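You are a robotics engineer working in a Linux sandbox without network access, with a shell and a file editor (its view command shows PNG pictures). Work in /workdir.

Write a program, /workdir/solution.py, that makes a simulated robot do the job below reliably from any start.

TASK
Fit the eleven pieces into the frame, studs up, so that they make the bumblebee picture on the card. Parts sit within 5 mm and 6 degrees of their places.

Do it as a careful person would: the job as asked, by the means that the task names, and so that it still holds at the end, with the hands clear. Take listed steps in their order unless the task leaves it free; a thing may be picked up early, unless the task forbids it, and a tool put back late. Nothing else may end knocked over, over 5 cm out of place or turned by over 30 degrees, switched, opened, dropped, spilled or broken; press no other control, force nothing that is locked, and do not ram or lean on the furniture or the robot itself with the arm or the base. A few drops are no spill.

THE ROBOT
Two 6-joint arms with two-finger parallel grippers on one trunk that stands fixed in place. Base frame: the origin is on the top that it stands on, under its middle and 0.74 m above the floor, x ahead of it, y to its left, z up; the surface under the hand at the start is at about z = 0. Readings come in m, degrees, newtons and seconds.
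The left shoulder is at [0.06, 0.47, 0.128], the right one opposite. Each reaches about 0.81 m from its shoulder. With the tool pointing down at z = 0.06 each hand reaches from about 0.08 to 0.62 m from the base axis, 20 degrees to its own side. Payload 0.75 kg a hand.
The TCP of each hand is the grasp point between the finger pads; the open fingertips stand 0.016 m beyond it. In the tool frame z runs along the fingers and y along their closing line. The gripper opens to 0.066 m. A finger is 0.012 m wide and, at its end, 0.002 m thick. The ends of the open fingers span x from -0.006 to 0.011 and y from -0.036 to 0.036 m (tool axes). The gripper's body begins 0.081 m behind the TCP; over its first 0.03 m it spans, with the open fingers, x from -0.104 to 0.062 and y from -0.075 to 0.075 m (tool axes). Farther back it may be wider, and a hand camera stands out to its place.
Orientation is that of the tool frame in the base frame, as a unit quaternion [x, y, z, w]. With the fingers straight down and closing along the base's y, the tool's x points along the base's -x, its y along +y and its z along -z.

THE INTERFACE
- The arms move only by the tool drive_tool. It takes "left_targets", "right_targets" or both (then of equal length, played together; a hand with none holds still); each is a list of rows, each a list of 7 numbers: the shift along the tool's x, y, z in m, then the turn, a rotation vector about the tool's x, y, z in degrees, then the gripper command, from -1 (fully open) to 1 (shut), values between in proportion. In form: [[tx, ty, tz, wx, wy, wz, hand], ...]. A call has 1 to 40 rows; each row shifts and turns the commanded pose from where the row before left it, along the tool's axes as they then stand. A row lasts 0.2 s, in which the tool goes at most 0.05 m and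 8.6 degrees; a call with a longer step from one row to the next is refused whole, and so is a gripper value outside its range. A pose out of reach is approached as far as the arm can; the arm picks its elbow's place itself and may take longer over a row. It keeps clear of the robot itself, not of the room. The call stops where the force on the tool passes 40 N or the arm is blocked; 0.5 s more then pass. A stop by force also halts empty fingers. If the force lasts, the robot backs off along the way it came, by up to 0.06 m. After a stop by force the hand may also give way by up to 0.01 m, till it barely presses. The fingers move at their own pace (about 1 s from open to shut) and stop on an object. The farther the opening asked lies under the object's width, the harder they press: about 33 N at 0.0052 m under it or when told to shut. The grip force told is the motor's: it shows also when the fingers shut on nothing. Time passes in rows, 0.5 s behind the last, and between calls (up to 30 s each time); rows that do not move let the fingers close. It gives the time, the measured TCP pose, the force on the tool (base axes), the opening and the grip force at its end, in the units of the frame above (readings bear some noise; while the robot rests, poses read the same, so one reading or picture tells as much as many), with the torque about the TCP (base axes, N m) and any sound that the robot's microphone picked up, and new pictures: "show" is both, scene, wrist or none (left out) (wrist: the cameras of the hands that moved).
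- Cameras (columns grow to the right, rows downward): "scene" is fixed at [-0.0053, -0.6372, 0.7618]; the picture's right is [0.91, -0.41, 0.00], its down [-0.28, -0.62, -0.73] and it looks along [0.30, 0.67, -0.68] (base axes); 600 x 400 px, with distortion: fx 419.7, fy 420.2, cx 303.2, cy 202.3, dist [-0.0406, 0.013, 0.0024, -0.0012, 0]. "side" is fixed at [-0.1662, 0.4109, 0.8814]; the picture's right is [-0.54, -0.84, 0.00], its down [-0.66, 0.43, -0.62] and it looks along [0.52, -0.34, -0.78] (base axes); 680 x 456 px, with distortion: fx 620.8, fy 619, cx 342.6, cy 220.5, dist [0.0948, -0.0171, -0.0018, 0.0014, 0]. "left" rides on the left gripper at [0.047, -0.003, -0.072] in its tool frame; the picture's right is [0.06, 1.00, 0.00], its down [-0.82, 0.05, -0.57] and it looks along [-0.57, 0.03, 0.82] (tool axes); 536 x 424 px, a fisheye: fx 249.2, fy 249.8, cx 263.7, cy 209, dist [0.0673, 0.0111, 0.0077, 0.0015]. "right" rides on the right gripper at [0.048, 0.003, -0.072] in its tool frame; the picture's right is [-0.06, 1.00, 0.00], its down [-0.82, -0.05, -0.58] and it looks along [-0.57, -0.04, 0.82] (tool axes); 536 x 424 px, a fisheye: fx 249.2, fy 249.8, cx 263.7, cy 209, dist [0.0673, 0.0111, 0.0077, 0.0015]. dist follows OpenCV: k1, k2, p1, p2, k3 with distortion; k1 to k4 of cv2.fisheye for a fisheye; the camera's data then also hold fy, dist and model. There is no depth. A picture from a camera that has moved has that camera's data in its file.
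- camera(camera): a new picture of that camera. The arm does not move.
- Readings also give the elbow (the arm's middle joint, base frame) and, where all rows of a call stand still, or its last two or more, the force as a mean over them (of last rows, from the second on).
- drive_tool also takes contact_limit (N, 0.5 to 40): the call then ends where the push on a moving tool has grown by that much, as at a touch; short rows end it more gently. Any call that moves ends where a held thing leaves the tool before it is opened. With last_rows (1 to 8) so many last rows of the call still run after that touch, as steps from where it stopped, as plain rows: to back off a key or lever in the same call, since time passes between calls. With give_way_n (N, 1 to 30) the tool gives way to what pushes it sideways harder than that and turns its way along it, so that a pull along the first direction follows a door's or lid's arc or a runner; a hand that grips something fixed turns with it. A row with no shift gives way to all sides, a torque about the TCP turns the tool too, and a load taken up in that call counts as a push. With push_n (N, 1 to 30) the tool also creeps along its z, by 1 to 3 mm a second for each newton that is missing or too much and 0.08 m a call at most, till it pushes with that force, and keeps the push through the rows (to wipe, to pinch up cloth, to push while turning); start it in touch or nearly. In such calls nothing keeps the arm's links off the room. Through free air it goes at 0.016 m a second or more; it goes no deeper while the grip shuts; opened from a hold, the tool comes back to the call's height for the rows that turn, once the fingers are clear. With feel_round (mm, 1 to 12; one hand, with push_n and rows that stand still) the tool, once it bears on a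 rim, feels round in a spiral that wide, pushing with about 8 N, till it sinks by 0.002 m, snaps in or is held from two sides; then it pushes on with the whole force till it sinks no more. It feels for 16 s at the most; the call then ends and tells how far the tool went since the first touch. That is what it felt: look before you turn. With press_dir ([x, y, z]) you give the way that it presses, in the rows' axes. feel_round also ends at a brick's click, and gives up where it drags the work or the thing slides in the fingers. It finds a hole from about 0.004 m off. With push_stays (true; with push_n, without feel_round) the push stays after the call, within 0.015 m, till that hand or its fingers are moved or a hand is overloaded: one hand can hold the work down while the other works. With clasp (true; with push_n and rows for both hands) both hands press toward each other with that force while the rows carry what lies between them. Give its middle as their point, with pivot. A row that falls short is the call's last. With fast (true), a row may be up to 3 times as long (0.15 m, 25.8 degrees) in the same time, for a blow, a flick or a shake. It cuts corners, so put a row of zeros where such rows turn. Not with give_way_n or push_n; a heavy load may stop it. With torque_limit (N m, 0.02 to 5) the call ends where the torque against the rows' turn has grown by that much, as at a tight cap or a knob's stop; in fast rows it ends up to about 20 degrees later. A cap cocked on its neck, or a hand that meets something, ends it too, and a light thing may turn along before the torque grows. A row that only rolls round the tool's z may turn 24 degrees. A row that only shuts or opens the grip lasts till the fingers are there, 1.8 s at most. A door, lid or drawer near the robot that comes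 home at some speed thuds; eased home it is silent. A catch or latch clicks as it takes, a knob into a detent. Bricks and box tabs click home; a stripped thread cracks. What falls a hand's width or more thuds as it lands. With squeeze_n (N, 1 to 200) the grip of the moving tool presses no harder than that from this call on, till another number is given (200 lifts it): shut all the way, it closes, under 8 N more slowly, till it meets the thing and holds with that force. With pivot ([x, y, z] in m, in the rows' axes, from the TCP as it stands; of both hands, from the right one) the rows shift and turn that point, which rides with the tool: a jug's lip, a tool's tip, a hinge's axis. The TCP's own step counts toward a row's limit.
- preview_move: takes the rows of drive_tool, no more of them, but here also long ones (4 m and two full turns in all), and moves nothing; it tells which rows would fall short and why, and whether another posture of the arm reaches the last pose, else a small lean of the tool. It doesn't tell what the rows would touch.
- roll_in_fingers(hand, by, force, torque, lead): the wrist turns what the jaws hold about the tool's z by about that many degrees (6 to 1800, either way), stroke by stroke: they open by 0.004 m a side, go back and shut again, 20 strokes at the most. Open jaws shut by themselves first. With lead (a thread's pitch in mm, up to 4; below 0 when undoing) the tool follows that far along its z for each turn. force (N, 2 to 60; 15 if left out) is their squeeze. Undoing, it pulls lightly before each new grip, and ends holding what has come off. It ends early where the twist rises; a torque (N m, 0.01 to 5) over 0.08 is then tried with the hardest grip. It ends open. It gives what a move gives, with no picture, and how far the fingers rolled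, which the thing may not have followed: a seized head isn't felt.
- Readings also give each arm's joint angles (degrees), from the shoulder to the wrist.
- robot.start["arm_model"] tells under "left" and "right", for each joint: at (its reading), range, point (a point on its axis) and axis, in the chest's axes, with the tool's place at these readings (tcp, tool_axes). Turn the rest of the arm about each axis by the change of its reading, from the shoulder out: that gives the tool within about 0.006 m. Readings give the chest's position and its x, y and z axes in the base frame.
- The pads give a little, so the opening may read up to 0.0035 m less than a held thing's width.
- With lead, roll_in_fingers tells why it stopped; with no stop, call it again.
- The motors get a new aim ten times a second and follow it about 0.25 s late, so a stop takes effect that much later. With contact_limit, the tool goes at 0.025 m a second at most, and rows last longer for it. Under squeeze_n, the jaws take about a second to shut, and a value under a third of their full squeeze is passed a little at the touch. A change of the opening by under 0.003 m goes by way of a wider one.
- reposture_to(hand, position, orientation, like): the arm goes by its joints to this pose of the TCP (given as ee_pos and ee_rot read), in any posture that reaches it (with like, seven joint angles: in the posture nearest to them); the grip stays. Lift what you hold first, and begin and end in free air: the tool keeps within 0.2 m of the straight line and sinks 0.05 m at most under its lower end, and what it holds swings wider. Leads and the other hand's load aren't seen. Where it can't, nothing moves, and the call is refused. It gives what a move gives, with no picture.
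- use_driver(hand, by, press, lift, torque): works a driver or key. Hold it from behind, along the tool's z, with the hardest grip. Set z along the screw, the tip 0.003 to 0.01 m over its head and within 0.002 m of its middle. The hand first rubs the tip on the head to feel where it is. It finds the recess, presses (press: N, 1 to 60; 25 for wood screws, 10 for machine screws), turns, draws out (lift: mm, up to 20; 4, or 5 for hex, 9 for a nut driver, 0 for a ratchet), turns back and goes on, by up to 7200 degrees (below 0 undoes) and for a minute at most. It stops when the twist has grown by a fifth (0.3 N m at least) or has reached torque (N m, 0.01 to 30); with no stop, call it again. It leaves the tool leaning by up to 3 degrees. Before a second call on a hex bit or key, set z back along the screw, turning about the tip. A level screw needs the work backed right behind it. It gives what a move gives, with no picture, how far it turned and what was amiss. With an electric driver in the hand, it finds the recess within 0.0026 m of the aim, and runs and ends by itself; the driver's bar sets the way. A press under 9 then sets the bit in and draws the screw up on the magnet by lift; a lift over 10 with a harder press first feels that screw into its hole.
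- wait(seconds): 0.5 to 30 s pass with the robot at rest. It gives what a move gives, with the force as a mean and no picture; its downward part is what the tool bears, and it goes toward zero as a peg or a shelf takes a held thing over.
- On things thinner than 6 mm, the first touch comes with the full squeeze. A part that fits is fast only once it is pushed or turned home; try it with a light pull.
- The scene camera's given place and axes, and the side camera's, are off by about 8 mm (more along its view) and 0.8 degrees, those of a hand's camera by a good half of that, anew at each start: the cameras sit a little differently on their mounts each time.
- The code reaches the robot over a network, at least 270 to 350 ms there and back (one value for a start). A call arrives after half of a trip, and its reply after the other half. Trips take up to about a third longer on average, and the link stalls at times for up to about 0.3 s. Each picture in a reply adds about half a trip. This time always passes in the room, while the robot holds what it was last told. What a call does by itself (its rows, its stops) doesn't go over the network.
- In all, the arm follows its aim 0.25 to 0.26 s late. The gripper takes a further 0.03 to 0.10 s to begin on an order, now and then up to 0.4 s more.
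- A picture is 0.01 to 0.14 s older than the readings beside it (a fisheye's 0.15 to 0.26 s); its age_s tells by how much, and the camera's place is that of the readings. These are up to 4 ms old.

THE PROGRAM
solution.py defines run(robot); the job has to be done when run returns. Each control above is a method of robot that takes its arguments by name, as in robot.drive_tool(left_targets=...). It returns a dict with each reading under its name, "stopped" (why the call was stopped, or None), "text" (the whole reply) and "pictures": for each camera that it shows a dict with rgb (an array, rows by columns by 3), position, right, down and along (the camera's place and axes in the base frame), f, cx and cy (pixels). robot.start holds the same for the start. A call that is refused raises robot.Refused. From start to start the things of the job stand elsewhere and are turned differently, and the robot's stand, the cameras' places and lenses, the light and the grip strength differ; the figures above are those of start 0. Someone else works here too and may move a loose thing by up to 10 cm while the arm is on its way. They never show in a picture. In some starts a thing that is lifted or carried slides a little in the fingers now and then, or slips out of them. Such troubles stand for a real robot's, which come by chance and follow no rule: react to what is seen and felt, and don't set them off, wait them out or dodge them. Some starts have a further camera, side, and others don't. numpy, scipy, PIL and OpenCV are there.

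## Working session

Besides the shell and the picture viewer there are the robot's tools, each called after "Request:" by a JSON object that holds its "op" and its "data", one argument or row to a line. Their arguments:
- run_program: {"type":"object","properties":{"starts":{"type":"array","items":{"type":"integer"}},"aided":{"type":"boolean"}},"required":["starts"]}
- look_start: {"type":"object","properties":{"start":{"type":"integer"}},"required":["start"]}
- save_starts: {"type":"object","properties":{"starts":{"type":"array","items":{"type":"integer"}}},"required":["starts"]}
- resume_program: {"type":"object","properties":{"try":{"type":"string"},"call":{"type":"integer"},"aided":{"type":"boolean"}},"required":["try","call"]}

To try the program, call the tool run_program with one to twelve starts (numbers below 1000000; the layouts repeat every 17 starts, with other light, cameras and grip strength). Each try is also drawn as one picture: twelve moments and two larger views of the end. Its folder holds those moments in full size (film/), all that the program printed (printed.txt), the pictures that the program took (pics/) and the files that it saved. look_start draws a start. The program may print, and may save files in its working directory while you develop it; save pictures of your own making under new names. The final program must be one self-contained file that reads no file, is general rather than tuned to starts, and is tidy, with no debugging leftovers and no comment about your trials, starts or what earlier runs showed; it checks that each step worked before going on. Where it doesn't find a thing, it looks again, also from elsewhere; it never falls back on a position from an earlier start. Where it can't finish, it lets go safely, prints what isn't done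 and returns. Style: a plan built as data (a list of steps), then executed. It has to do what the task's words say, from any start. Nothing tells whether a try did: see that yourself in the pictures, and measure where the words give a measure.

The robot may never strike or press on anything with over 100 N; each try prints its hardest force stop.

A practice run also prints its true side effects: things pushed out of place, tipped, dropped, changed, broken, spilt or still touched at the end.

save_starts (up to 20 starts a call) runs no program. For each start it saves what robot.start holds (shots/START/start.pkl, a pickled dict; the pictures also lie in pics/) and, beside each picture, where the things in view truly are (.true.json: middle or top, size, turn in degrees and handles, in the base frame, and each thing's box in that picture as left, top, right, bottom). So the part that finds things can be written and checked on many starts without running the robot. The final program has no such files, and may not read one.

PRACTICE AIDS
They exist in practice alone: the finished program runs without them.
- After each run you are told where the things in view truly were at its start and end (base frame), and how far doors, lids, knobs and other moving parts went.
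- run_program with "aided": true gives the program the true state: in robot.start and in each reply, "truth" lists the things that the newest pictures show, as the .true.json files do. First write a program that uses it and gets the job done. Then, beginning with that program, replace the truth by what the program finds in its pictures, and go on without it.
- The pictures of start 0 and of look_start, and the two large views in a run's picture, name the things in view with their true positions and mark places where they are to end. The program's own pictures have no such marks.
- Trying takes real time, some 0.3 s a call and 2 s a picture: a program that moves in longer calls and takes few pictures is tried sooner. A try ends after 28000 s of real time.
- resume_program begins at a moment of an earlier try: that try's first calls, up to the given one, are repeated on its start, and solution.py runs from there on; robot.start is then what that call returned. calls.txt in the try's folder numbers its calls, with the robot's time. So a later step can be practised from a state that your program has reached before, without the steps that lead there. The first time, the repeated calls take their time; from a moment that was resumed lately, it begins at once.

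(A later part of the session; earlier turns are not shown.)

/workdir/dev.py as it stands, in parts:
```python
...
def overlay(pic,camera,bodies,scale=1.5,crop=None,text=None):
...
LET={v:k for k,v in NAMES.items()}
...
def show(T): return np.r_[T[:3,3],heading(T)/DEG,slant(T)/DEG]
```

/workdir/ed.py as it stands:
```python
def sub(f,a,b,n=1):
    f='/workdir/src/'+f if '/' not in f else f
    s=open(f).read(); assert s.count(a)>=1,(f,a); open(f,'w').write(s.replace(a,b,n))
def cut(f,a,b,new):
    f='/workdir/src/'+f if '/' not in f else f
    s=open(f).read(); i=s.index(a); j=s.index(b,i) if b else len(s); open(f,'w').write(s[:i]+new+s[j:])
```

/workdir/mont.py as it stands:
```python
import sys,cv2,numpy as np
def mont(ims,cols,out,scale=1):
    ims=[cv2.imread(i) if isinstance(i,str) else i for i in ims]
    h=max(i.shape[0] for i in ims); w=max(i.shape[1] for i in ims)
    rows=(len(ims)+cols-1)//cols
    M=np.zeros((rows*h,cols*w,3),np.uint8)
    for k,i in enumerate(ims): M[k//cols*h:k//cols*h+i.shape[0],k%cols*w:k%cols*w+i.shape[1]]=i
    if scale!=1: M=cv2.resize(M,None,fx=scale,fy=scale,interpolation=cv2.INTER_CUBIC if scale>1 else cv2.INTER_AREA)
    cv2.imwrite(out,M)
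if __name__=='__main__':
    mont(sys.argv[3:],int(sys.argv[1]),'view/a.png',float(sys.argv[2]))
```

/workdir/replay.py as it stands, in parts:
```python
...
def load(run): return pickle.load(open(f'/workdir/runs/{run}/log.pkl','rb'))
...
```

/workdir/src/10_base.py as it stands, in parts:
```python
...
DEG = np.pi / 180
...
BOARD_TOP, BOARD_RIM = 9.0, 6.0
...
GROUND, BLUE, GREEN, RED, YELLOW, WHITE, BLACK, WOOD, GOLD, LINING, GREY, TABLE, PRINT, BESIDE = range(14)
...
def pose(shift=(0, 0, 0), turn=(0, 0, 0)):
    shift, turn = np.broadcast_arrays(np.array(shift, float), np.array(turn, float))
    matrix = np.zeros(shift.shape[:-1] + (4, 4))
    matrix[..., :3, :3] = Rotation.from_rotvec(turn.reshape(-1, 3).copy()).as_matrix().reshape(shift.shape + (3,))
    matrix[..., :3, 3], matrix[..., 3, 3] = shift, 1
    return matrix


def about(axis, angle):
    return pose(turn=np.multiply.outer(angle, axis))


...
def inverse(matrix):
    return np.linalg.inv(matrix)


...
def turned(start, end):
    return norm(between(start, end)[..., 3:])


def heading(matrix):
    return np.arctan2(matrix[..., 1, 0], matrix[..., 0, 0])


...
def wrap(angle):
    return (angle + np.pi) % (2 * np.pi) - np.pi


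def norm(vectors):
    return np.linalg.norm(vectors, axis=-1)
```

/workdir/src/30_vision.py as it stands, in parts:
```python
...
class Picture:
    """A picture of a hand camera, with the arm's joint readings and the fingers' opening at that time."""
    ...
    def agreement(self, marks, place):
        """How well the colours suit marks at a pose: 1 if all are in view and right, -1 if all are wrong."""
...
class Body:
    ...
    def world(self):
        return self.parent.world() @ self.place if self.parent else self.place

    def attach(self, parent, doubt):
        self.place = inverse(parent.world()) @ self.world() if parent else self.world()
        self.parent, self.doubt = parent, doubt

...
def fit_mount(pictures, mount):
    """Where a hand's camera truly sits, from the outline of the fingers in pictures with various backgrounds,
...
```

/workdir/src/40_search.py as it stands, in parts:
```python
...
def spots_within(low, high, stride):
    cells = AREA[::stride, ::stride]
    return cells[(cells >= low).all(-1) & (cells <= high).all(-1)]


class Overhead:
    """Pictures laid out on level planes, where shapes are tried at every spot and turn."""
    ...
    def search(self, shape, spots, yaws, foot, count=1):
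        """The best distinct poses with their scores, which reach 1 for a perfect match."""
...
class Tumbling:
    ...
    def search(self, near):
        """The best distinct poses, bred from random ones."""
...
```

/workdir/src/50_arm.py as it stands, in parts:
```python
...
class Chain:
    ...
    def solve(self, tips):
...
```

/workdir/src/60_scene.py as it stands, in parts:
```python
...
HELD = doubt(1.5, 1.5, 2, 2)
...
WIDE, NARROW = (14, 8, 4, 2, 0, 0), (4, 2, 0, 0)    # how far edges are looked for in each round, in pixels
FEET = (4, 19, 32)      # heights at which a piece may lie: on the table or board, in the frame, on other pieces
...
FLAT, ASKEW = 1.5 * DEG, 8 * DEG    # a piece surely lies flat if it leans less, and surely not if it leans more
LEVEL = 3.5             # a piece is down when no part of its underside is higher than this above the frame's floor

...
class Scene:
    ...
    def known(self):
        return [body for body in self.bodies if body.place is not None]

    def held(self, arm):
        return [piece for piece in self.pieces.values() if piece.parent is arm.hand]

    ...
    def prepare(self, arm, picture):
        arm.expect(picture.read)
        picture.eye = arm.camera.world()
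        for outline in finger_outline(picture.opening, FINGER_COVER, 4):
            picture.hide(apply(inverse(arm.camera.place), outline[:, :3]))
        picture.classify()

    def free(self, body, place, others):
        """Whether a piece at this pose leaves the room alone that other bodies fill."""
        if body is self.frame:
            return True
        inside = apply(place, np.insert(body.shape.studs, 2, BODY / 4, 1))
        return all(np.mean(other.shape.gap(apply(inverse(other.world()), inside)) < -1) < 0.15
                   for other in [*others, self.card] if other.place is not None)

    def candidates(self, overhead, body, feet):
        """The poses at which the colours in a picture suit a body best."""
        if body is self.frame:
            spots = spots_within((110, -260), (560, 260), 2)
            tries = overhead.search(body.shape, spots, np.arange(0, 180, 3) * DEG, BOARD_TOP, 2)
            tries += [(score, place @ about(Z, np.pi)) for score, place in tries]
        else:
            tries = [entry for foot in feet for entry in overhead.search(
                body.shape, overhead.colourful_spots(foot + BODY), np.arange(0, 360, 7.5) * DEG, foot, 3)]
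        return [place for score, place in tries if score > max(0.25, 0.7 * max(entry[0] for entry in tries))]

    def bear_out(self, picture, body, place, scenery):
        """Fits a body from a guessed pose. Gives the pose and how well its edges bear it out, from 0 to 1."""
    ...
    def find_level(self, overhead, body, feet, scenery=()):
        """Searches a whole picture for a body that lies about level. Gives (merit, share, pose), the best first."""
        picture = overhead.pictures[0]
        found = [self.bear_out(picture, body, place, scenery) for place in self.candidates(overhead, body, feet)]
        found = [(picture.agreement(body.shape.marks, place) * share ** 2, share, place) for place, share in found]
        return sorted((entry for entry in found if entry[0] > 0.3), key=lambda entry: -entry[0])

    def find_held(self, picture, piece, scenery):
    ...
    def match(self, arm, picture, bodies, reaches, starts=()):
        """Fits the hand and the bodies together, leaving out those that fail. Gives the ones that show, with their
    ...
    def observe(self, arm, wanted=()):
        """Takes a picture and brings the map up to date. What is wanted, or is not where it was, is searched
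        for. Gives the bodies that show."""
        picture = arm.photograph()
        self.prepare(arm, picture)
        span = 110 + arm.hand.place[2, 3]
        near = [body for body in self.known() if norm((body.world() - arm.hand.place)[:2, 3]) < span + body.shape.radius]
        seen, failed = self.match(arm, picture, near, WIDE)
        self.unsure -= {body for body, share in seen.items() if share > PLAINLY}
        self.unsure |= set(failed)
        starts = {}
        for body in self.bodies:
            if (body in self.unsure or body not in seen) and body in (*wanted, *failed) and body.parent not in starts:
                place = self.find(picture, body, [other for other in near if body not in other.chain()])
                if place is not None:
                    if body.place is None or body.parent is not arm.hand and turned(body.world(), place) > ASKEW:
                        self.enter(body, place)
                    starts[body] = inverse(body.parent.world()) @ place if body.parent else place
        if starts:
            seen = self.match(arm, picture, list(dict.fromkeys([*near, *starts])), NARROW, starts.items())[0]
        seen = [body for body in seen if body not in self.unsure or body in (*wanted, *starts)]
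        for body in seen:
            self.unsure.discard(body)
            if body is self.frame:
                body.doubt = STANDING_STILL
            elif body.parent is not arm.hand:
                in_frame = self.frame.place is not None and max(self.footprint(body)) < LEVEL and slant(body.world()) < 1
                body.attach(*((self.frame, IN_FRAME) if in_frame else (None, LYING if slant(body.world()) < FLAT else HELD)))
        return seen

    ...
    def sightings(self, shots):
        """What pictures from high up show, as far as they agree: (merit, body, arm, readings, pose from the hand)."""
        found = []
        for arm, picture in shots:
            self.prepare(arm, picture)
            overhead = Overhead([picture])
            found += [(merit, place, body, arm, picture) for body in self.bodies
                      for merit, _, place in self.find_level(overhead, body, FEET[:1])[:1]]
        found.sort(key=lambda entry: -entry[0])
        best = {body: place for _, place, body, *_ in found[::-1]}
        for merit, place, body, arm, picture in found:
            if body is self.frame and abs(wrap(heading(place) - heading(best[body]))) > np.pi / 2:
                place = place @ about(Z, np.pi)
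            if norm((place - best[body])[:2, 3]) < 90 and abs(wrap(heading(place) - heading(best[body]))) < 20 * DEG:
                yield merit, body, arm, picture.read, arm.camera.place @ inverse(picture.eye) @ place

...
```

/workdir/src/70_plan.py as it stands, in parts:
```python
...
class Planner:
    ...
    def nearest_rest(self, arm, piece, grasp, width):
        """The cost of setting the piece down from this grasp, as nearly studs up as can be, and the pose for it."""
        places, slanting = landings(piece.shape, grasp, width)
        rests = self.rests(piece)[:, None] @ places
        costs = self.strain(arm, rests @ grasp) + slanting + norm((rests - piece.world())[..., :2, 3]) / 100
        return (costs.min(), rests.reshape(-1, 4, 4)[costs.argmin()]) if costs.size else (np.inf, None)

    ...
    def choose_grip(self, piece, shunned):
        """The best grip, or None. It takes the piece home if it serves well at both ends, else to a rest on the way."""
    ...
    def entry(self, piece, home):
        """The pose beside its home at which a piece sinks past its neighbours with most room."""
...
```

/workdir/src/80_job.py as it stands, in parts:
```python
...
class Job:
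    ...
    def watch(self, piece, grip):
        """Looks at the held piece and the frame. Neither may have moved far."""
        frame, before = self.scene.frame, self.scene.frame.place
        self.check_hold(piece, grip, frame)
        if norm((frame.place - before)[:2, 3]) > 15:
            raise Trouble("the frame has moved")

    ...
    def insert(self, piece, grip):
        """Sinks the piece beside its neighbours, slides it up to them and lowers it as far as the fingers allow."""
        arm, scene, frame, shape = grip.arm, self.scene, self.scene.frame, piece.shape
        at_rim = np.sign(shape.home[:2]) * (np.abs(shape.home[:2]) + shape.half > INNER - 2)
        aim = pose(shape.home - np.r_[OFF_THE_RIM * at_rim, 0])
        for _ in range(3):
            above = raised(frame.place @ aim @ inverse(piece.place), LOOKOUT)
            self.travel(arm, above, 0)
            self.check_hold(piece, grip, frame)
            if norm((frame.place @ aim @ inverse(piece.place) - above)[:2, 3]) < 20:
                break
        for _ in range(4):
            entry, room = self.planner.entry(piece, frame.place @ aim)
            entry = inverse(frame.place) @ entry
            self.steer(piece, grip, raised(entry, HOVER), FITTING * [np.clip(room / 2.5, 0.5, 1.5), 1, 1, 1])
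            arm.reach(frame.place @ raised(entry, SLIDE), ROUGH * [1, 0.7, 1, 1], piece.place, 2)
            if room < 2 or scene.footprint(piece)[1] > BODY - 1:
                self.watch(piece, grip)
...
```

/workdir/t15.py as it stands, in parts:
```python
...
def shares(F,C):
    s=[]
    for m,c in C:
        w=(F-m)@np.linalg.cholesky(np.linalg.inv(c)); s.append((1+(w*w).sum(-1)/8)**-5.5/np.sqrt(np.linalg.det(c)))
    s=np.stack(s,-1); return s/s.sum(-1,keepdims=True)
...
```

View /workdir/view/a.png

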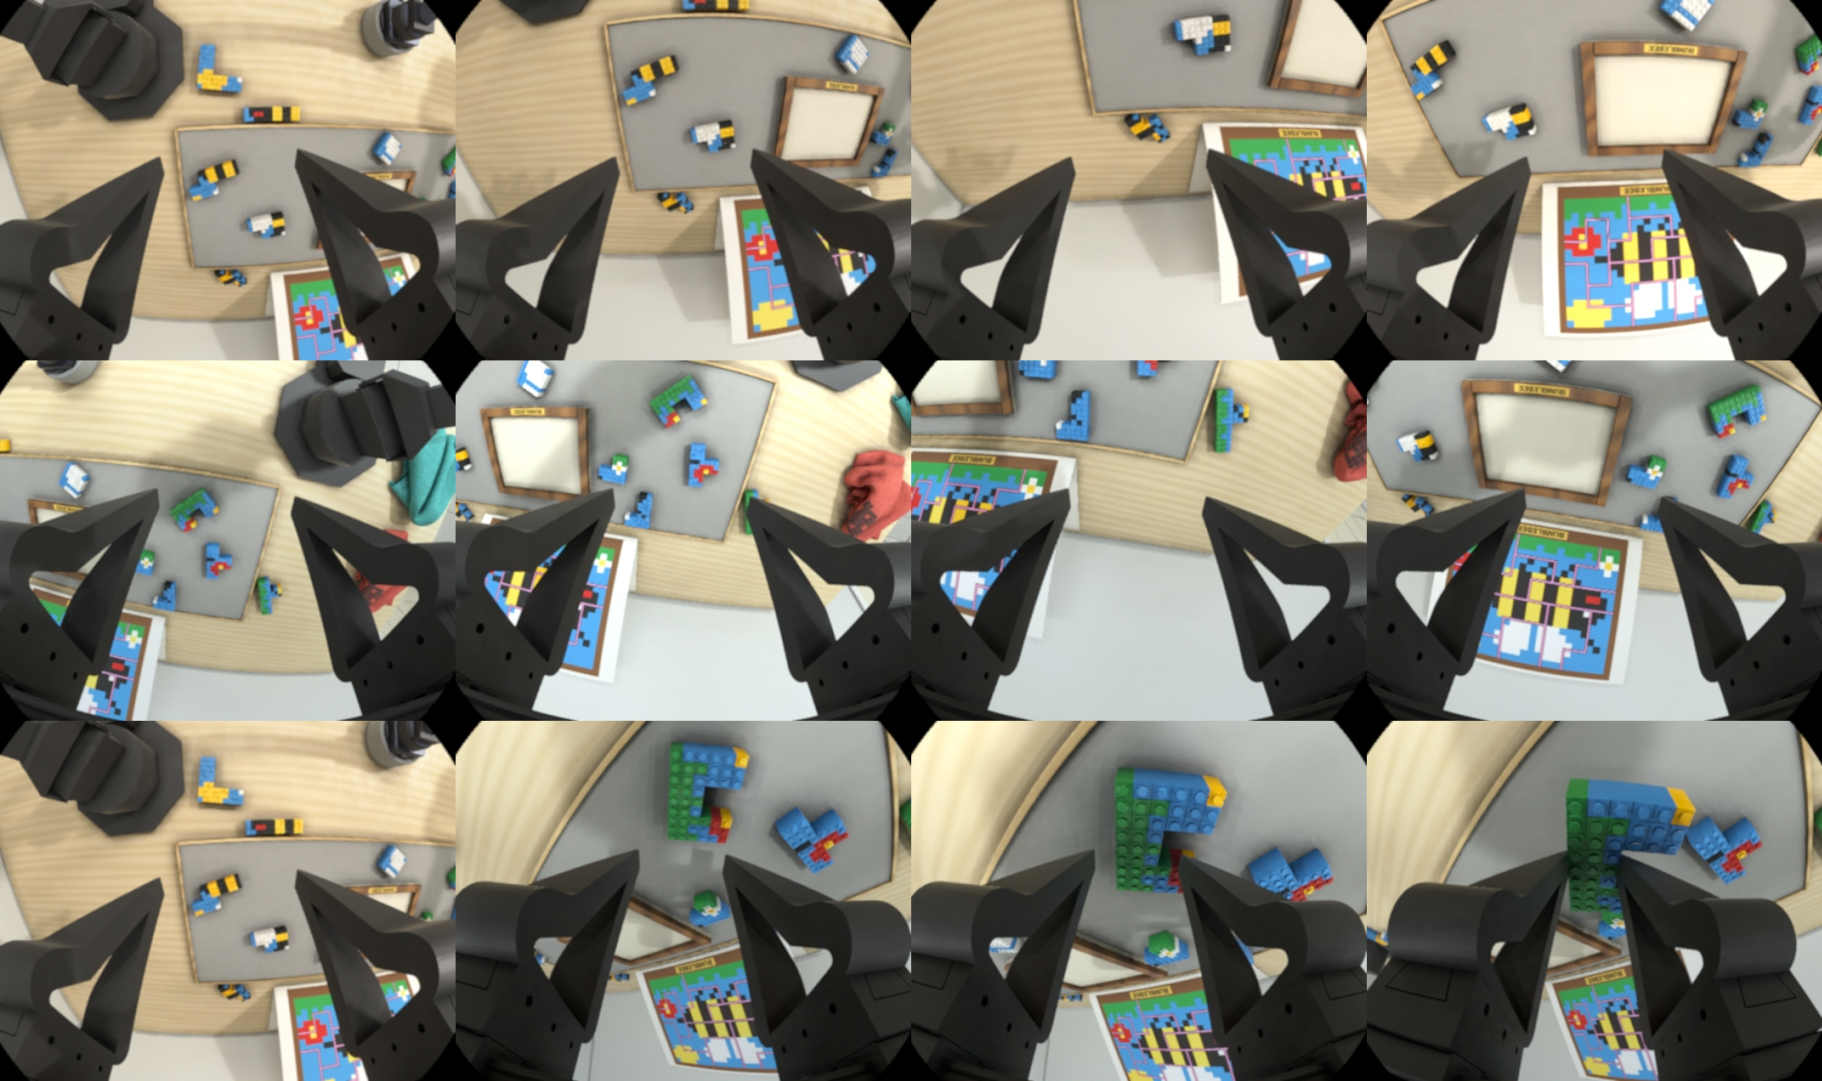

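```bash
cd /workdir && export OMP_NUM_THREADS=1 OPENBLAS_NUM_THREADS=1 && cat > plain.py <<'E'
"""pictures of an unaided run, with joints worked out from the camera's place"""
from dev import *
import json, os
from PIL import Image
def KK(b): return LET.get(b.name[:-6],'F')
def data(f):
    d=json.load(open(f[:-4]+'.json')); d['rgb']=np.array(Image.open(f).convert('RGB')); return d
def eye(d): return pose(np.array(d['position'])*1e3,Rotation.from_matrix(np.transpose([d['right'],d['down'],d['along']])).as_rotvec())
def job_of(run,start):
    class R: pass
    R.start=pickle.load(open(f'/workdir/shots/{start}/start.pkl','rb')); job=Job(R); pics=[]
    F=sorted(glob.glob(f'/workdir/runs/{run}/pics/*_right.png')+glob.glob(f'/workdir/runs/{run}/pics/*_left.png'),key=lambda f:int(os.path.basename(f).split('_')[0]))[2:]
    for f in F[:14]:
        a=job.arms['left' in os.path.basename(f)]; d=data(f); pics.append((a,Picture(d,a.solve(eye(d)@inverse(a.camera.place)),66.)))
    return job,pics
def survey(job,pics):
    for a in job.arms: a.camera.place,q=fit_mount([p for b,p in pics[:8] if b is a],a.camera.place)
    job.scene.survey(job.arms,pics[:8])
E
python - <<'E'
from plain import *
job,pics=job_of('013_start105',105); S=job.scene
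for a in job.arms: a.camera.place,q=fit_mount([p for b,p in pics[:8] if b is a],a.camera.place); print(q)
ims=[]
for n,(a,p) in enumerate(pics[:8]):
    S.prepare(a,p); O=Overhead([p]); c=S.candidates(O,S.frame,FEET[:1])
    print(n,'cands',[show(x).round(0).tolist() for x in c])
    for x in c:
        pl,sh=S.bear_out(p,S.frame,x,()); print('     ',show(pl).round(0),'share %.2f agree %.2f'%(sh,p.agreement(S.frame.shape.marks,pl)))
    if n in (1,3,5,7): ims.append((np.dstack([p.shares[...,WOOD],p.shares[...,GOLD],p.shares[...,LINING]])[...,::-1]*255).astype(np.uint8))
mont(ims,2,'view/a.png')
S.survey(job.arms,pics[:8])
for b in S.bodies: print(KK(b),None if b.place is None else show(b.place).round(0),end='; ')
E
```

```text
1.0
1.0
0 cands []
1 cands [[390.0, 0.0, 9.0, 90.0, 0.0], [360.0, 24.0, 9.0, 0.0, 0.0], [390.0, 0.0, 9.0, -90.0, 0.0], [360.0, 24.0, 9.0, 180.0, 0.0]]
      [385.   1.  11.  89.   2.] share 1.00 agree 0.37
      [361.  33.   8.  -3.   6.] share 0.57 agree 0.25
      [385.   1.  11. -91.   2.] share 1.00 agree 0.79
      [361.  33.   8. 177.   6.] share 0.57 agree 0.05
2 cands [[354.0, -24.0, 9.0, 177.0, 0.0], [354.0, -24.0, 9.0, -3.0, 0.0]]
      [357. -20.   5. 180.   1.] share 0.95 agree 0.35
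      [357. -20.   5.  -0.   1.] share 0.95 agree 0.21
3 cands [[372.0, 18.0, 9.0, 90.0, 0.0], [384.0, 6.0, 9.0, 90.0, 0.0], [372.0, 18.0, 9.0, -90.0, 0.0], [384.0, 6.0, 9.0, -90.0, 0.0]]
      [376.  13.  15.  89.   3.] share 1.00 agree 0.50
      [376.  13.  15.  89.   3.] share 1.00 agree 0.50
      [376.  13.  15. -91.   3.] share 1.00 agree 0.85
      [376.  13.  15. -91.   3.] share 1.00 agree 0.85
4 cands []
5 cands [[300.0, 12.0, 9.0, 171.0, 0.0], [348.0, 6.0, 9.0, 174.0, 0.0], [300.0, 12.0, 9.0, -9.0, 0.0], [348.0, 6.0, 9.0, -6.0, 0.0]]
      [300.   5.   9. 172.   3.] share 0.54 agree 0.35
      [350.   2.  11. 174.   3.] share 0.51 agree 0.23
      [300.   5.   9.  -8.   3.] share 0.54 agree 0.10
      [350.   2.  11.  -6.   3.] share 0.51 agree -0.00
6 cands []
7 cands [[354.0, 18.0, 9.0, 84.0, 0.0], [330.0, 6.0, 9.0, 171.0, 0.0], [354.0, 18.0, 9.0, -96.0, 0.0], [330.0, 6.0, 9.0, -9.0, 0.0]]
      [358.  17.   2.  84.   3.] share 1.00 agree 0.50
      [340. -11.  -9. 174.   3.] share 0.55 agree 0.37
      [358.  17.   2. -96.   3.] share 1.00 agree 0.86
      [340. -11.  -9.  -6.   3.] share 0.55 agree 0.14
F [367.   3.   9. -90.   0.]; H [456. 213.   9. -88.   0.]; C [ 385. -229.    8. -170.    0.]; S [229.  18.   6. 148.   0.]; L [  89. -305.    2.  -99.    0.]; G [ 279. -328.    9.  -75.    0.]; P [349. 317.   8.  97.   0.]; T None; O [ 535. -306.    0. -149.    0.]; M [378. 165.   7. -94.   0.]; B [420. 442.   1.  20.   0.]; N [255. 259.   9. -47.   0.]; 
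```

View /workdir/view/a.png

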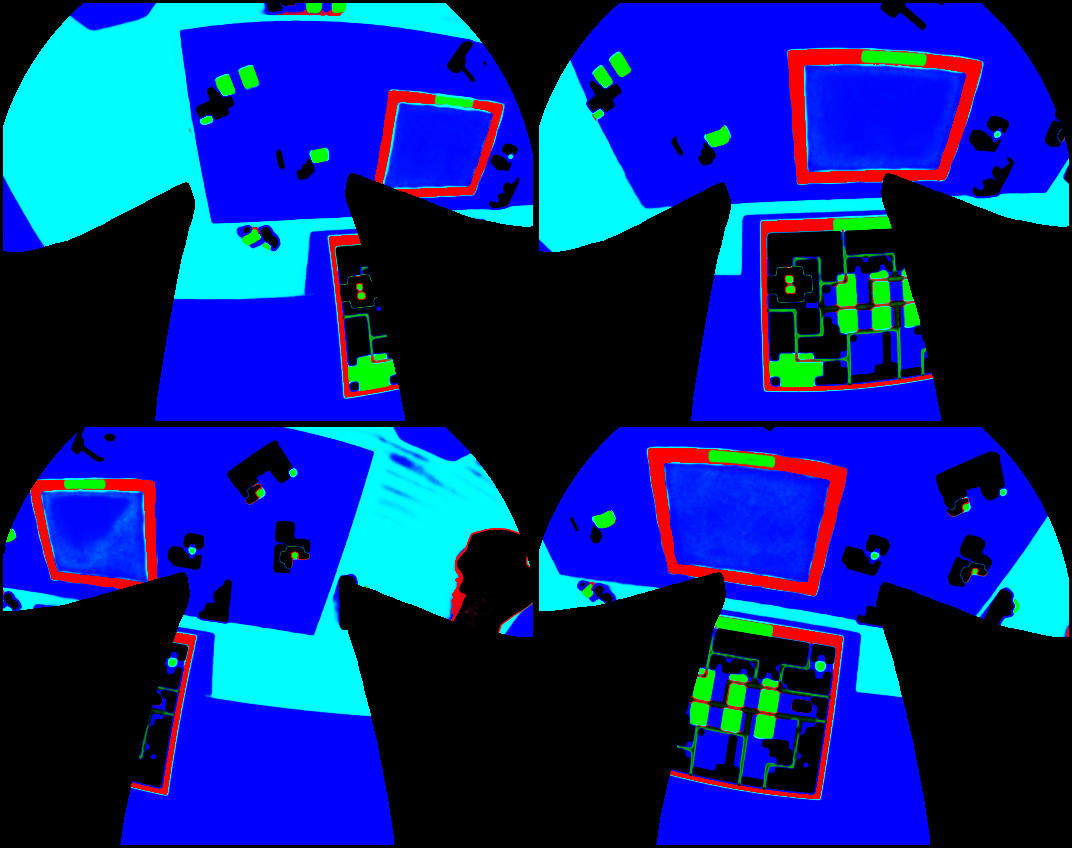

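```bash
cd /workdir && export OMP_NUM_THREADS=1 OPENBLAS_NUM_THREADS=1 && python - <<'E'
from plain import *
import dev
job,pics=job_of('013_start105',105); S=job.scene; survey(job,pics); ims=[]
_fit=dev.fit
def fit_(picture,camera,bodies,*a):
    c=_fit(picture,camera,bodies,*a)
    if camera.parent: print('    fit',a[1],{KK(b):'%d/%d'%(x[1],x[0]) for b,x in zip(bodies,c) if x[0]})
    return c
dev.fit=fit_
for n,(a,p) in enumerate(pics[8:13]):
    p.opening=[66,41,41,22,22][n]
    if n==3: 
        a.read=pics[10][1].read; a.hand.place=S.pieces['N'].world()@GR; S.pieces['N'].attach(a.hand,HELD)
    a.photograph=lambda:p
    W=[S.pieces['T' if n==0 else 'N']]+[S.frame]*(n==4)
    seen=S.observe(a,W); print(n,''.join(map(KK,seen)),'F',show(S.frame.place).round(0),[KK(b) for b in S.unsure])
    if n==0: GR=job.planner.choose_grip(S.pieces['N'],[]).grasp
    ims.append(overlay(p,a.camera,S.known(),1.1))
mont(ims,3,'view/a.png')
E
```

```text
    fit (14, 8, 4, 2, 0, 0) {'F': '48/48', 'C': '156/162', 'S': '89/90', 'L': '100/101', 'G': '155/159', 'O': '64/97'}
    fit (4, 2, 0, 0) {'F': '48/48', 'C': '156/162', 'S': '89/90', 'L': '100/101', 'G': '155/159', 'O': '64/97', 'T': '126/135'}
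0 FCSLGTO F [366.   1.   9. -91.   0.] []
    fit (14, 8, 4, 2, 0, 0) {'F': '102/140', 'P': '130/130', 'M': '67/67', 'N': '191/191'}
1 FPMN F [366.   1.   9. -91.   0.] []
    fit (14, 8, 4, 2, 0, 0) {'F': '85/103', 'P': '60/60', 'M': '65/66', 'N': '163/164'}
2 FPMN F [366.   1.   9. -91.   0.] []
    fit (14, 8, 4, 2, 0, 0) {'F': '49/94', 'P': '123/124', 'M': '30/30', 'N': '113/113'}
    fit (14, 8, 4, 2, 0, 0) {'P': '124/125', 'M': '30/30', 'N': '113/113'}
    fit (4, 2, 0, 0) {'F': '61/90', 'P': '122/123', 'M': '31/31', 'N': '113/113'}
3 FPMN F [338.  26.   9.  -2.   0.] []
    fit (14, 8, 4, 2, 0, 0) {'F': '78/130', 'H': '93/97', 'C': '42/47', 'M': '67/69', 'N': '113/115'}
    fit (14, 8, 4, 2, 0, 0) {'H': '93/97', 'C': '40/46', 'M': '67/69', 'N': '113/115'}
4 HCMN F [338.  26.   9.  -2.   0.] ['F']
```

View /workdir/view/a.png

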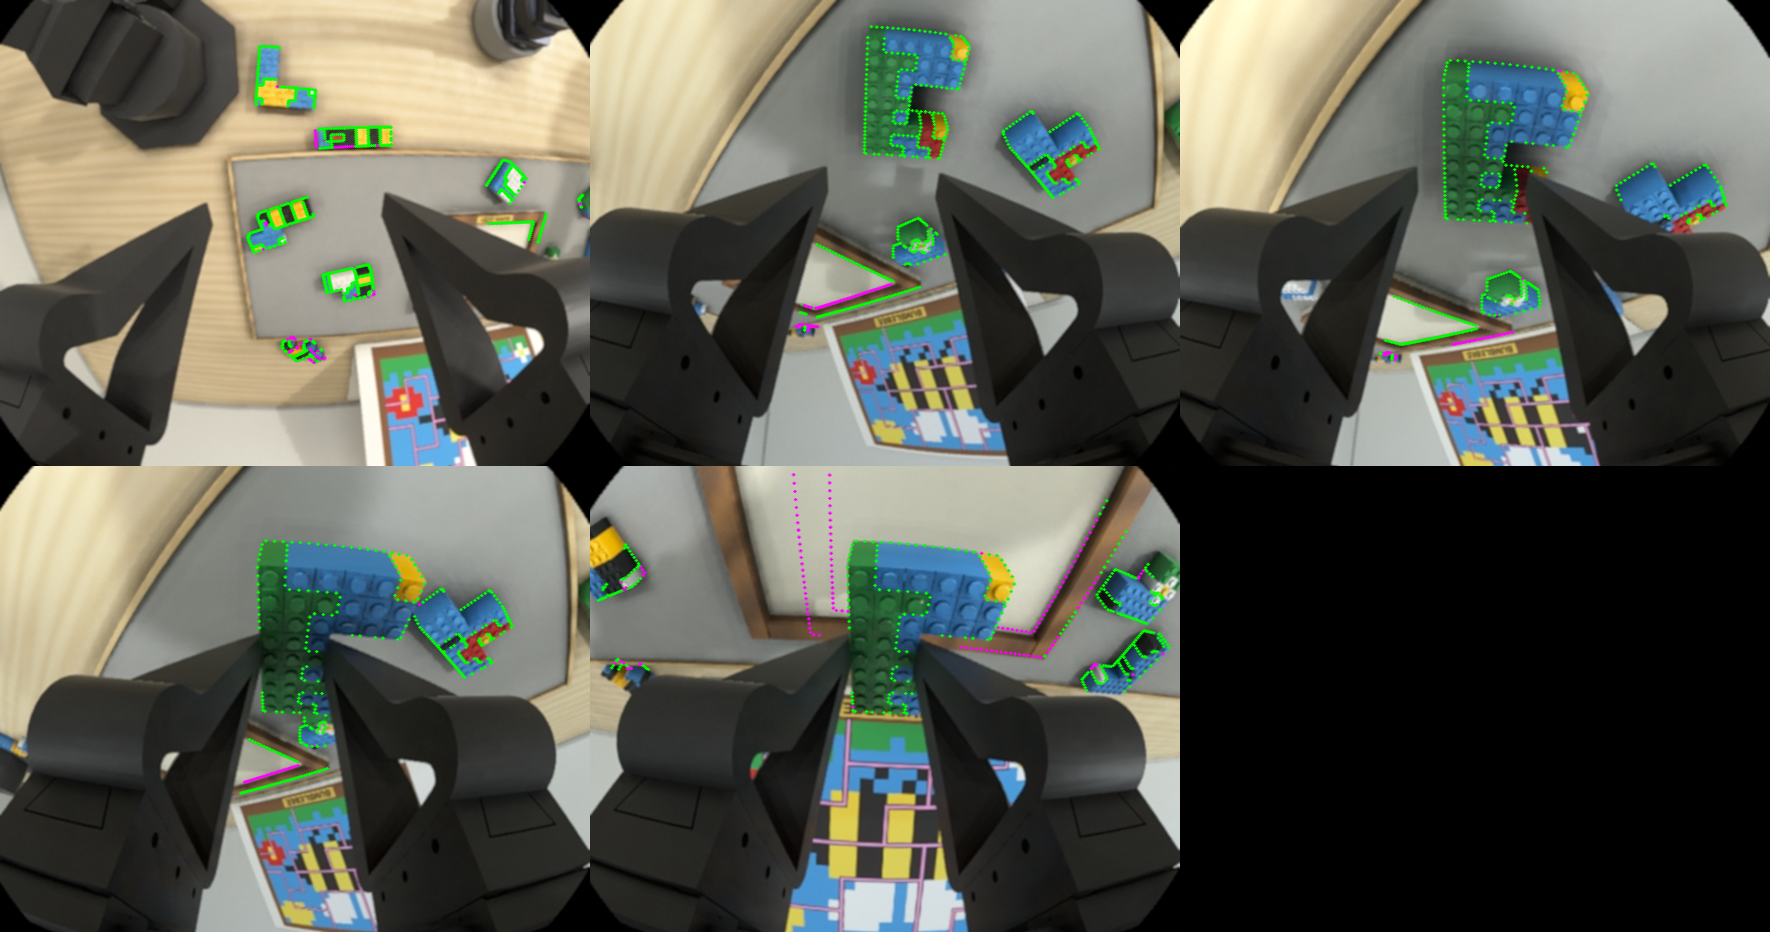

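```bash
cd /workdir && export OMP_NUM_THREADS=1 OPENBLAS_NUM_THREADS=1 && python - <<'E'
from ed import *
cut('60_scene.py',"        if body is self.frame:\n            spots = spots_within((110","        else:\n            tries = [entry for foot",'''        if body is self.frame:
            spots = spots_within((110, -260), (560, 260), 2)
            tries = overhead.search(body.shape, spots, np.arange(0, 180, 3) * DEG, BOARD_TOP, 4)
            tries += [(score, place @ about(Z, np.pi)) for score, place in tries]
            if body.place is not None:
                spots = spots_within(body.place[:2, 3] - SHOVED, body.place[:2, 3] + SHOVED, 2)
                tries += overhead.search(body.shape, spots, heading(body.place) + np.arange(-9, 10, 3) * DEG, BOARD_TOP, 2)
''')
sub('60_scene.py','''        return sorted((entry for entry in found if entry[0] > 0.3), key=lambda entry: -entry[0])
''','''        return sorted((entry for entry in found if entry[0] > self.least_merit(body, entry[2])), key=lambda entry: -entry[0])

    def least_merit(self, body, place):
        """The frame's corners all look alike, so it must show nearly whole unless it lies about as before."""
        as_before = body.place is not None and turned(body.world(), place) < 15 * DEG and apart(body.world(), place) < SHOVED
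        return 0.6 if body is self.frame and not as_before else 0.3
''')
sub('60_scene.py',"LEVEL = 3.5 ","SHOVED = 115.0          # how far someone may move a thing\nLEVEL = 3.5 ")
sub('10_base.py',"def heading(matrix):",'''def apart(first, second):
    """The level distance between two poses."""
    return norm((first - second)[..., :2, 3])


def heading(matrix):''')
sub('60_scene.py','''        span = 110 + arm.hand.place[2, 3]
        near = [body for body in self.known() if norm((body.world() - arm.hand.place)[:2, 3]) < span + body.shape.radius]
        seen, failed = self.match(arm, picture, near, WIDE)
''','''        near = self.around(arm.hand.place, 110 + arm.hand.place[2, 3])
        seen, failed = self.match(arm, picture, near, WIDE)
        sought = {*wanted} | {*failed} & {*self.around(arm.hand.place, 50)}
''')
sub('60_scene.py',"and body in (*wanted, *failed) and","and body in sought and")
sub('60_scene.py','''    def held(self, arm):''','''    def around(self, place, span):
        return [body for body in self.known() if apart(body.world(), place) < span + body.shape.radius]

    def held(self, arm):''')
sub('60_scene.py','''What is wanted, or is not where it was, is searched
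        for. Gives the bodies that show."""''','''What is wanted, or is gone from its place by the
        hand, is searched for. Gives the bodies that show."""''')
sub('60_scene.py',"if norm((place - best[body])[:2, 3]) < 90 and","if apart(place, best[body]) < 90 and")
sub('70_plan.py',"norm((rests - piece.world())[..., :2, 3]) / 100","apart(rests, piece.world()) / 100")
sub('80_job.py',"norm((frame.place - before)[:2, 3]) > 15","apart(frame.place, before) > 15")
sub('80_job.py',"norm((frame.place @ aim @ inverse(piece.place) - above)[:2, 3]) < 20","apart(frame.place @ aim @ inverse(piece.place), above) < 20")
cut('60_scene.py',"            if body is self.frame and abs(wrap(heading(place) - heading(best[body]))) > np.pi / 2:","            if apart(","")
E
cat > t30.py <<'E'
# surveys of unaided runs: what is missing, frame merits
from plain import *
for r in sys.argv[1:]:
    st=int(r.split('start')[1]); job,pics=job_of(r,105); S=job.scene
    for a in job.arms: a.camera.place,q=fit_mount([p for b,p in pics[:8] if b is a],a.camera.place)
    L=list(S.sightings(pics[:8]))
    print(r,' '.join('%s%s'%(KK(b),[round(float(m),2) for m,x,*_ in L if x is b][:4 if b is S.frame else 2]) for b in S.bodies).replace(', ',',').replace('0.','.'),flush=True)
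E
python t30.py 013_start{100..105} > o0.txt & python t30.py 013_start{106..111} > o1.txt; wait; cat o0.txt o1.txt
```

```text
013_start100 F[.89,.88,.72,.72] H[.91,.86] C[.82,.66] S[.95,.89] L[.89,.87] G[.79,.79] P[.9,.89] T[.73,.69] O[.89,.74] M[.87,.66] B[.94,.88] N[.82,.71]
013_start101 F[.81,.72,.71,.67] H[.82,.75] C[.97,.92] S[.91,.85] L[.87,.84] G[.84] P[.91] T[.89,.77] O[.48,.36] M[.98,.93] B[.93,.89] N[.82]
013_start102 F[.87,.79,.73,.72] H[.67,.51] C[.95,.8] S[.93,.78] L[.9,.69] G[.9,.89] P[.93,.88] T[.92,.71] O[.69,.47] M[.87,.87] B[.84,.84] N[.88,.78]
013_start103 F[.68,.67] H[.8,.66] C[.53,.49] S[.87,.83] L[.7,.7] G[.75,.61] P[.52,.37] T[.9,.8] O[.68,.58] M[.81] B[.79,.76] N[.56]
013_start104 F[.77,.72,.62] H[.89,.76] C[.51] S[.96,.51] L[.92,.87] G[.81,.71] P[.64,.33] T[.65,.54] O[.89,.81] M[.87,.85] B[.84,.79] N[.87]
013_start105 F[.86,.85,.81,.79] H[.88,.73] C[.94,.91] S[.91,.91] L[.94] G[.89,.88] P[.84,.82] T[] O[.66,.39] M[.88,.85] B[.75,.57] N[.88,.83]
013_start106 F[.8,.8,.7,.68] H[.91,.82] C[.64] S[.88] L[.85,.64] G[.83,.75] P[.88,.87] T[.65,.52] O[.92,.79] M[.89] B[.92,.85] N[.85,.76]
013_start107 F[.77,.64] H[.7,.69] C[.74] S[.91,.52] L[.92] G[.61,.59] P[.6,.52] T[.76,.69] O[.74,.62] M[.77,.72] B[.59,.58] N[.66]
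013_start108 F[.81,.75] H[.88,.83] C[.88,.71] S[.99,.95] L[.86,.84] G[.88,.76] P[.93,.85] T[.43] O[.87,.83] M[.99] B[.85,.84] N[.89,.41]
013_start109 F[] H[.87,.79] C[.83] S[.85] L[.87,.82] G[.81,.57] P[.55,.53] T[.66,.34] O[.85,.69] M[.86,.84] B[.77,.73] N[.76]
013_start110 F[.68,.62,.61] H[.75,.75] C[.6] S[.92,.79] L[.85,.74] G[.59] P[.6] T[.75,.43] O[.87,.65] M[.89,.88] B[.88,.87] N[.76]
013_start111 F[.74,.7,.7,.66] H[.88,.79] C[.63,.56] S[.77] L[.74,.69] G[.67] P[.71,.54] T[.96,.7] O[.85,.7] M[.87,.85] B[.81,.61] N[.61,.37]
```

```bash
cd /workdir && export OMP_NUM_THREADS=1 OPENBLAS_NUM_THREADS=1 && python - <<'E'
from plain import *
ims=[]
for r in ('013_start109','013_start110','013_start103'):
  job,pics=job_of(r,105); S=job.scene
  for a in job.arms: a.camera.place,q=fit_mount([p for b,p in pics[:8] if b is a],a.camera.place)
  for n,(a,p) in enumerate(pics[:8]):
    S.prepare(a,p); O=Overhead([p]); c=S.candidates(O,S.frame,FEET[:1]); R={}
    for x in c:
        pl,sh=S.bear_out(p,S.frame,x,()); m=p.agreement(S.frame.shape.marks,pl)*sh**2
        k=int(round(heading(pl)/DEG/30))*30; R[k]=max(R.get(k,0),round(float(m),2))
    print(r,n,{k:v for k,v in R.items() if v>.2})
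    if n in (0,1,3,7): ims.append(p.data['rgb'][...,::-1].copy())
mont([cv2.resize(i,None,fx=.8,fy=.8) for i in ims],4,'view/a.png')
E
```

```text
013_start109 0 {90: 0.27, -90: 0.48}
013_start109 1 {90: 0.34, -90: 0.55}
013_start109 2 {}
013_start109 3 {90: 0.33, 0: 0.23, -90: 0.54}
013_start109 4 {}
013_start109 5 {90: 0.34, -90: 0.55}
013_start109 6 {}
013_start109 7 {90: 0.32, 180: 0.22, -90: 0.53}
013_start110 0 {180: 0.27, 0: 0.25}
013_start110 1 {180: 0.58, 0: 0.21}
013_start110 2 {}
013_start110 3 {180: 0.68, 0: 0.27}
013_start110 4 {180: 0.43, 90: 0.35, 0: 0.28}
013_start110 5 {180: 0.61, 0: 0.22}
013_start110 6 {}
013_start110 7 {180: 0.62, 0: 0.25}
013_start103 0 {}
013_start103 1 {90: 0.27, -90: 0.67}
013_start103 2 {}
013_start103 3 {90: 0.47, 0: 0.22, -90: 0.68}
013_start103 4 {}
013_start103 5 {}
013_start103 6 {}
013_start103 7 {90: 0.39, -180: 0.21, -90: 0.6}
```

View /workdir/view/a.png

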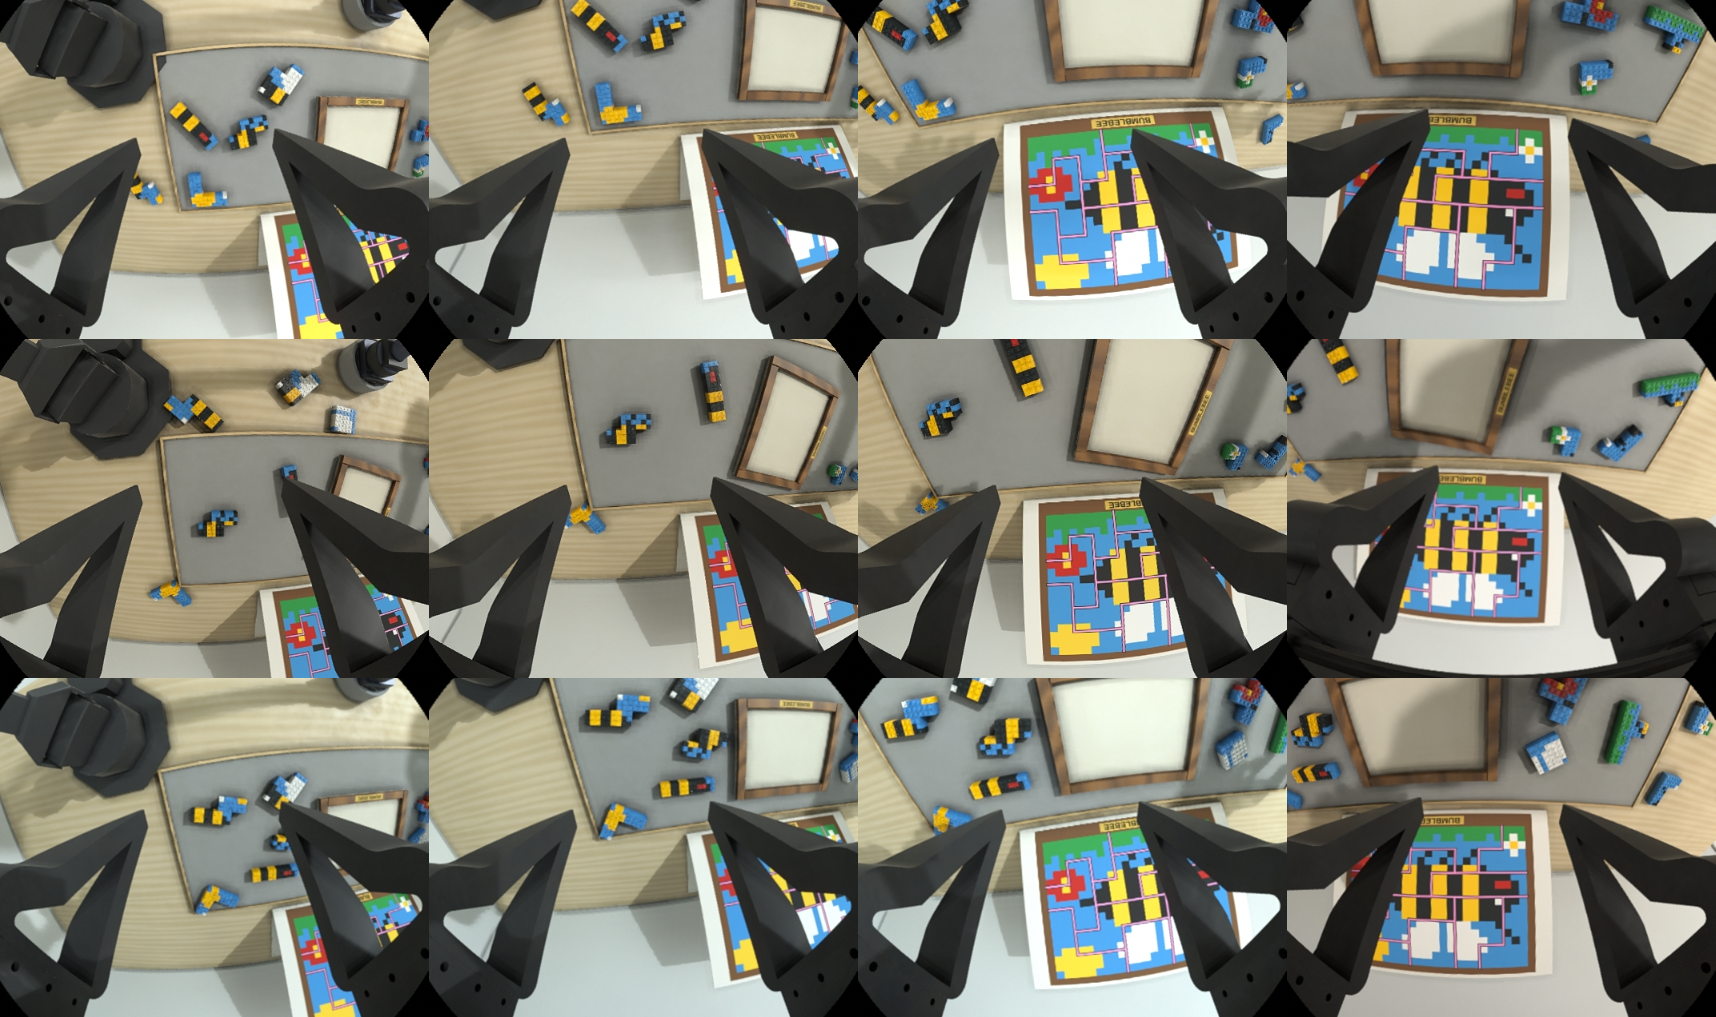

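```bash
cd /workdir && export OMP_NUM_THREADS=1 OPENBLAS_NUM_THREADS=1 && python - <<'E'
from ed import *
sub('60_scene.py',"return 0.6 if body is self.frame","return 0.46 if body is self.frame")
sub('60_scene.py',"so it must show nearly whole unless","so more of it must show unless")
E
python - <<'E'
from plain import *
job,pics=job_of('013_start105',105); S=job.scene; survey(job,pics)
for n,(a,p) in enumerate(pics[8:13]):
    p.opening=[66,41,41,22,22][n]
    if n==3: 
        a.read=pics[10][1].read; a.hand.place=S.pieces['N'].world()@GR; S.pieces['N'].attach(a.hand,HELD)
    a.photograph=lambda:p
    W=[S.pieces['T' if n==0 else 'N']]+[S.frame]*(n==4)
    seen=S.observe(a,W); print(n,''.join(map(KK,seen)),'F',show(S.frame.place).round(0),[KK(b) for b in S.unsure])
    if n==0: GR=job.planner.choose_grip(S.pieces['N'],[]).grasp
E
for s in 100 104 106 107 108 109; do echo $s; cat runs/013_start$s/printed.txt | cut -c1-100; done; sed -n '/def observe/,/def enter/p' src/60_scene.py
```

```text
0 FCSLGTO F [366.   2.   9. -91.   0.] []
1 FPMN F [366.   2.   9. -91.   0.] []
2 FPMN F [366.   2.   9. -91.   0.] []
3 PMN F [366.   2.   9. -91.   0.] ['F']
4 FHCMN F [366.   2.   9. -91.   0.] []
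100
Trouble: the hooked piece does not show.
All eleven pieces lie in their places.
104
Trouble: the notched piece does not show.
Trouble: the left arm did not get there: stopped in row 1 (left hand): the held thing left the tool;
Trouble: the branched piece does not show.
All eleven pieces lie in their places.
106
Trouble: the notched piece does not show.
Trouble: the square piece does not show.
All eleven pieces lie in their places.
107
Trouble: the right arm did not get there: stopped in row 9 (right hand): the held thing left the too
Trouble: the left arm did not get there: stopped in row 23 (left hand): the held thing left the tool
All eleven pieces lie in their places.
108
Trouble: the square piece does not show.
All eleven pieces lie in their places.
109
Trouble: the notched piece is not where it was seen before.
All eleven pieces lie in their places.
    def observe(self, arm, wanted=()):
        """Takes a picture and brings the map up to date. What is wanted, or is gone from its place by the
        hand, is searched for. Gives the bodies that show."""
        picture = arm.photograph()
        self.prepare(arm, picture)
        near = self.around(arm.hand.place, 110 + arm.hand.place[2, 3])
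        seen, failed = self.match(arm, picture, near, WIDE)
        sought = {*wanted} | {*failed} & {*self.around(arm.hand.place, 50)}
        self.unsure -= {body for body, share in seen.items() if share > PLAINLY}
        self.unsure |= set(failed)
        starts = {}
        for body in self.bodies:
            if (body in self.unsure or body not in seen) and body in sought and body.parent not in starts:
                place = self.find(picture, body, [other for other in near if body not in other.chain()])
                if place is not None:
                    if body.place is None or body.parent is not arm.hand and turned(body.world(), place) > ASKEW:
                        self.enter(body, place)
                    starts[body] = inverse(body.parent.world()) @ place if body.parent else place
        if starts:
            seen = self.match(arm, picture, list(dict.fromkeys([*near, *starts])), NARROW, starts.items())[0]
        seen = [body for body in seen if body not in self.unsure or body in (*wanted, *starts)]
        for body in seen:
            self.unsure.discard(body)
            if body is self.frame:
                body.doubt = STANDING_STILL
            elif body.parent is not arm.hand:
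                in_frame = self.frame.place is not None and max(self.footprint(body)) < LEVEL and slant(body.world()) < 1
                body.attach(*((self.frame, IN_FRAME) if in_frame else (None, LYING if slant(body.world()) < FLAT else HELD)))
        return seen

    def enter(self, body, place):
```

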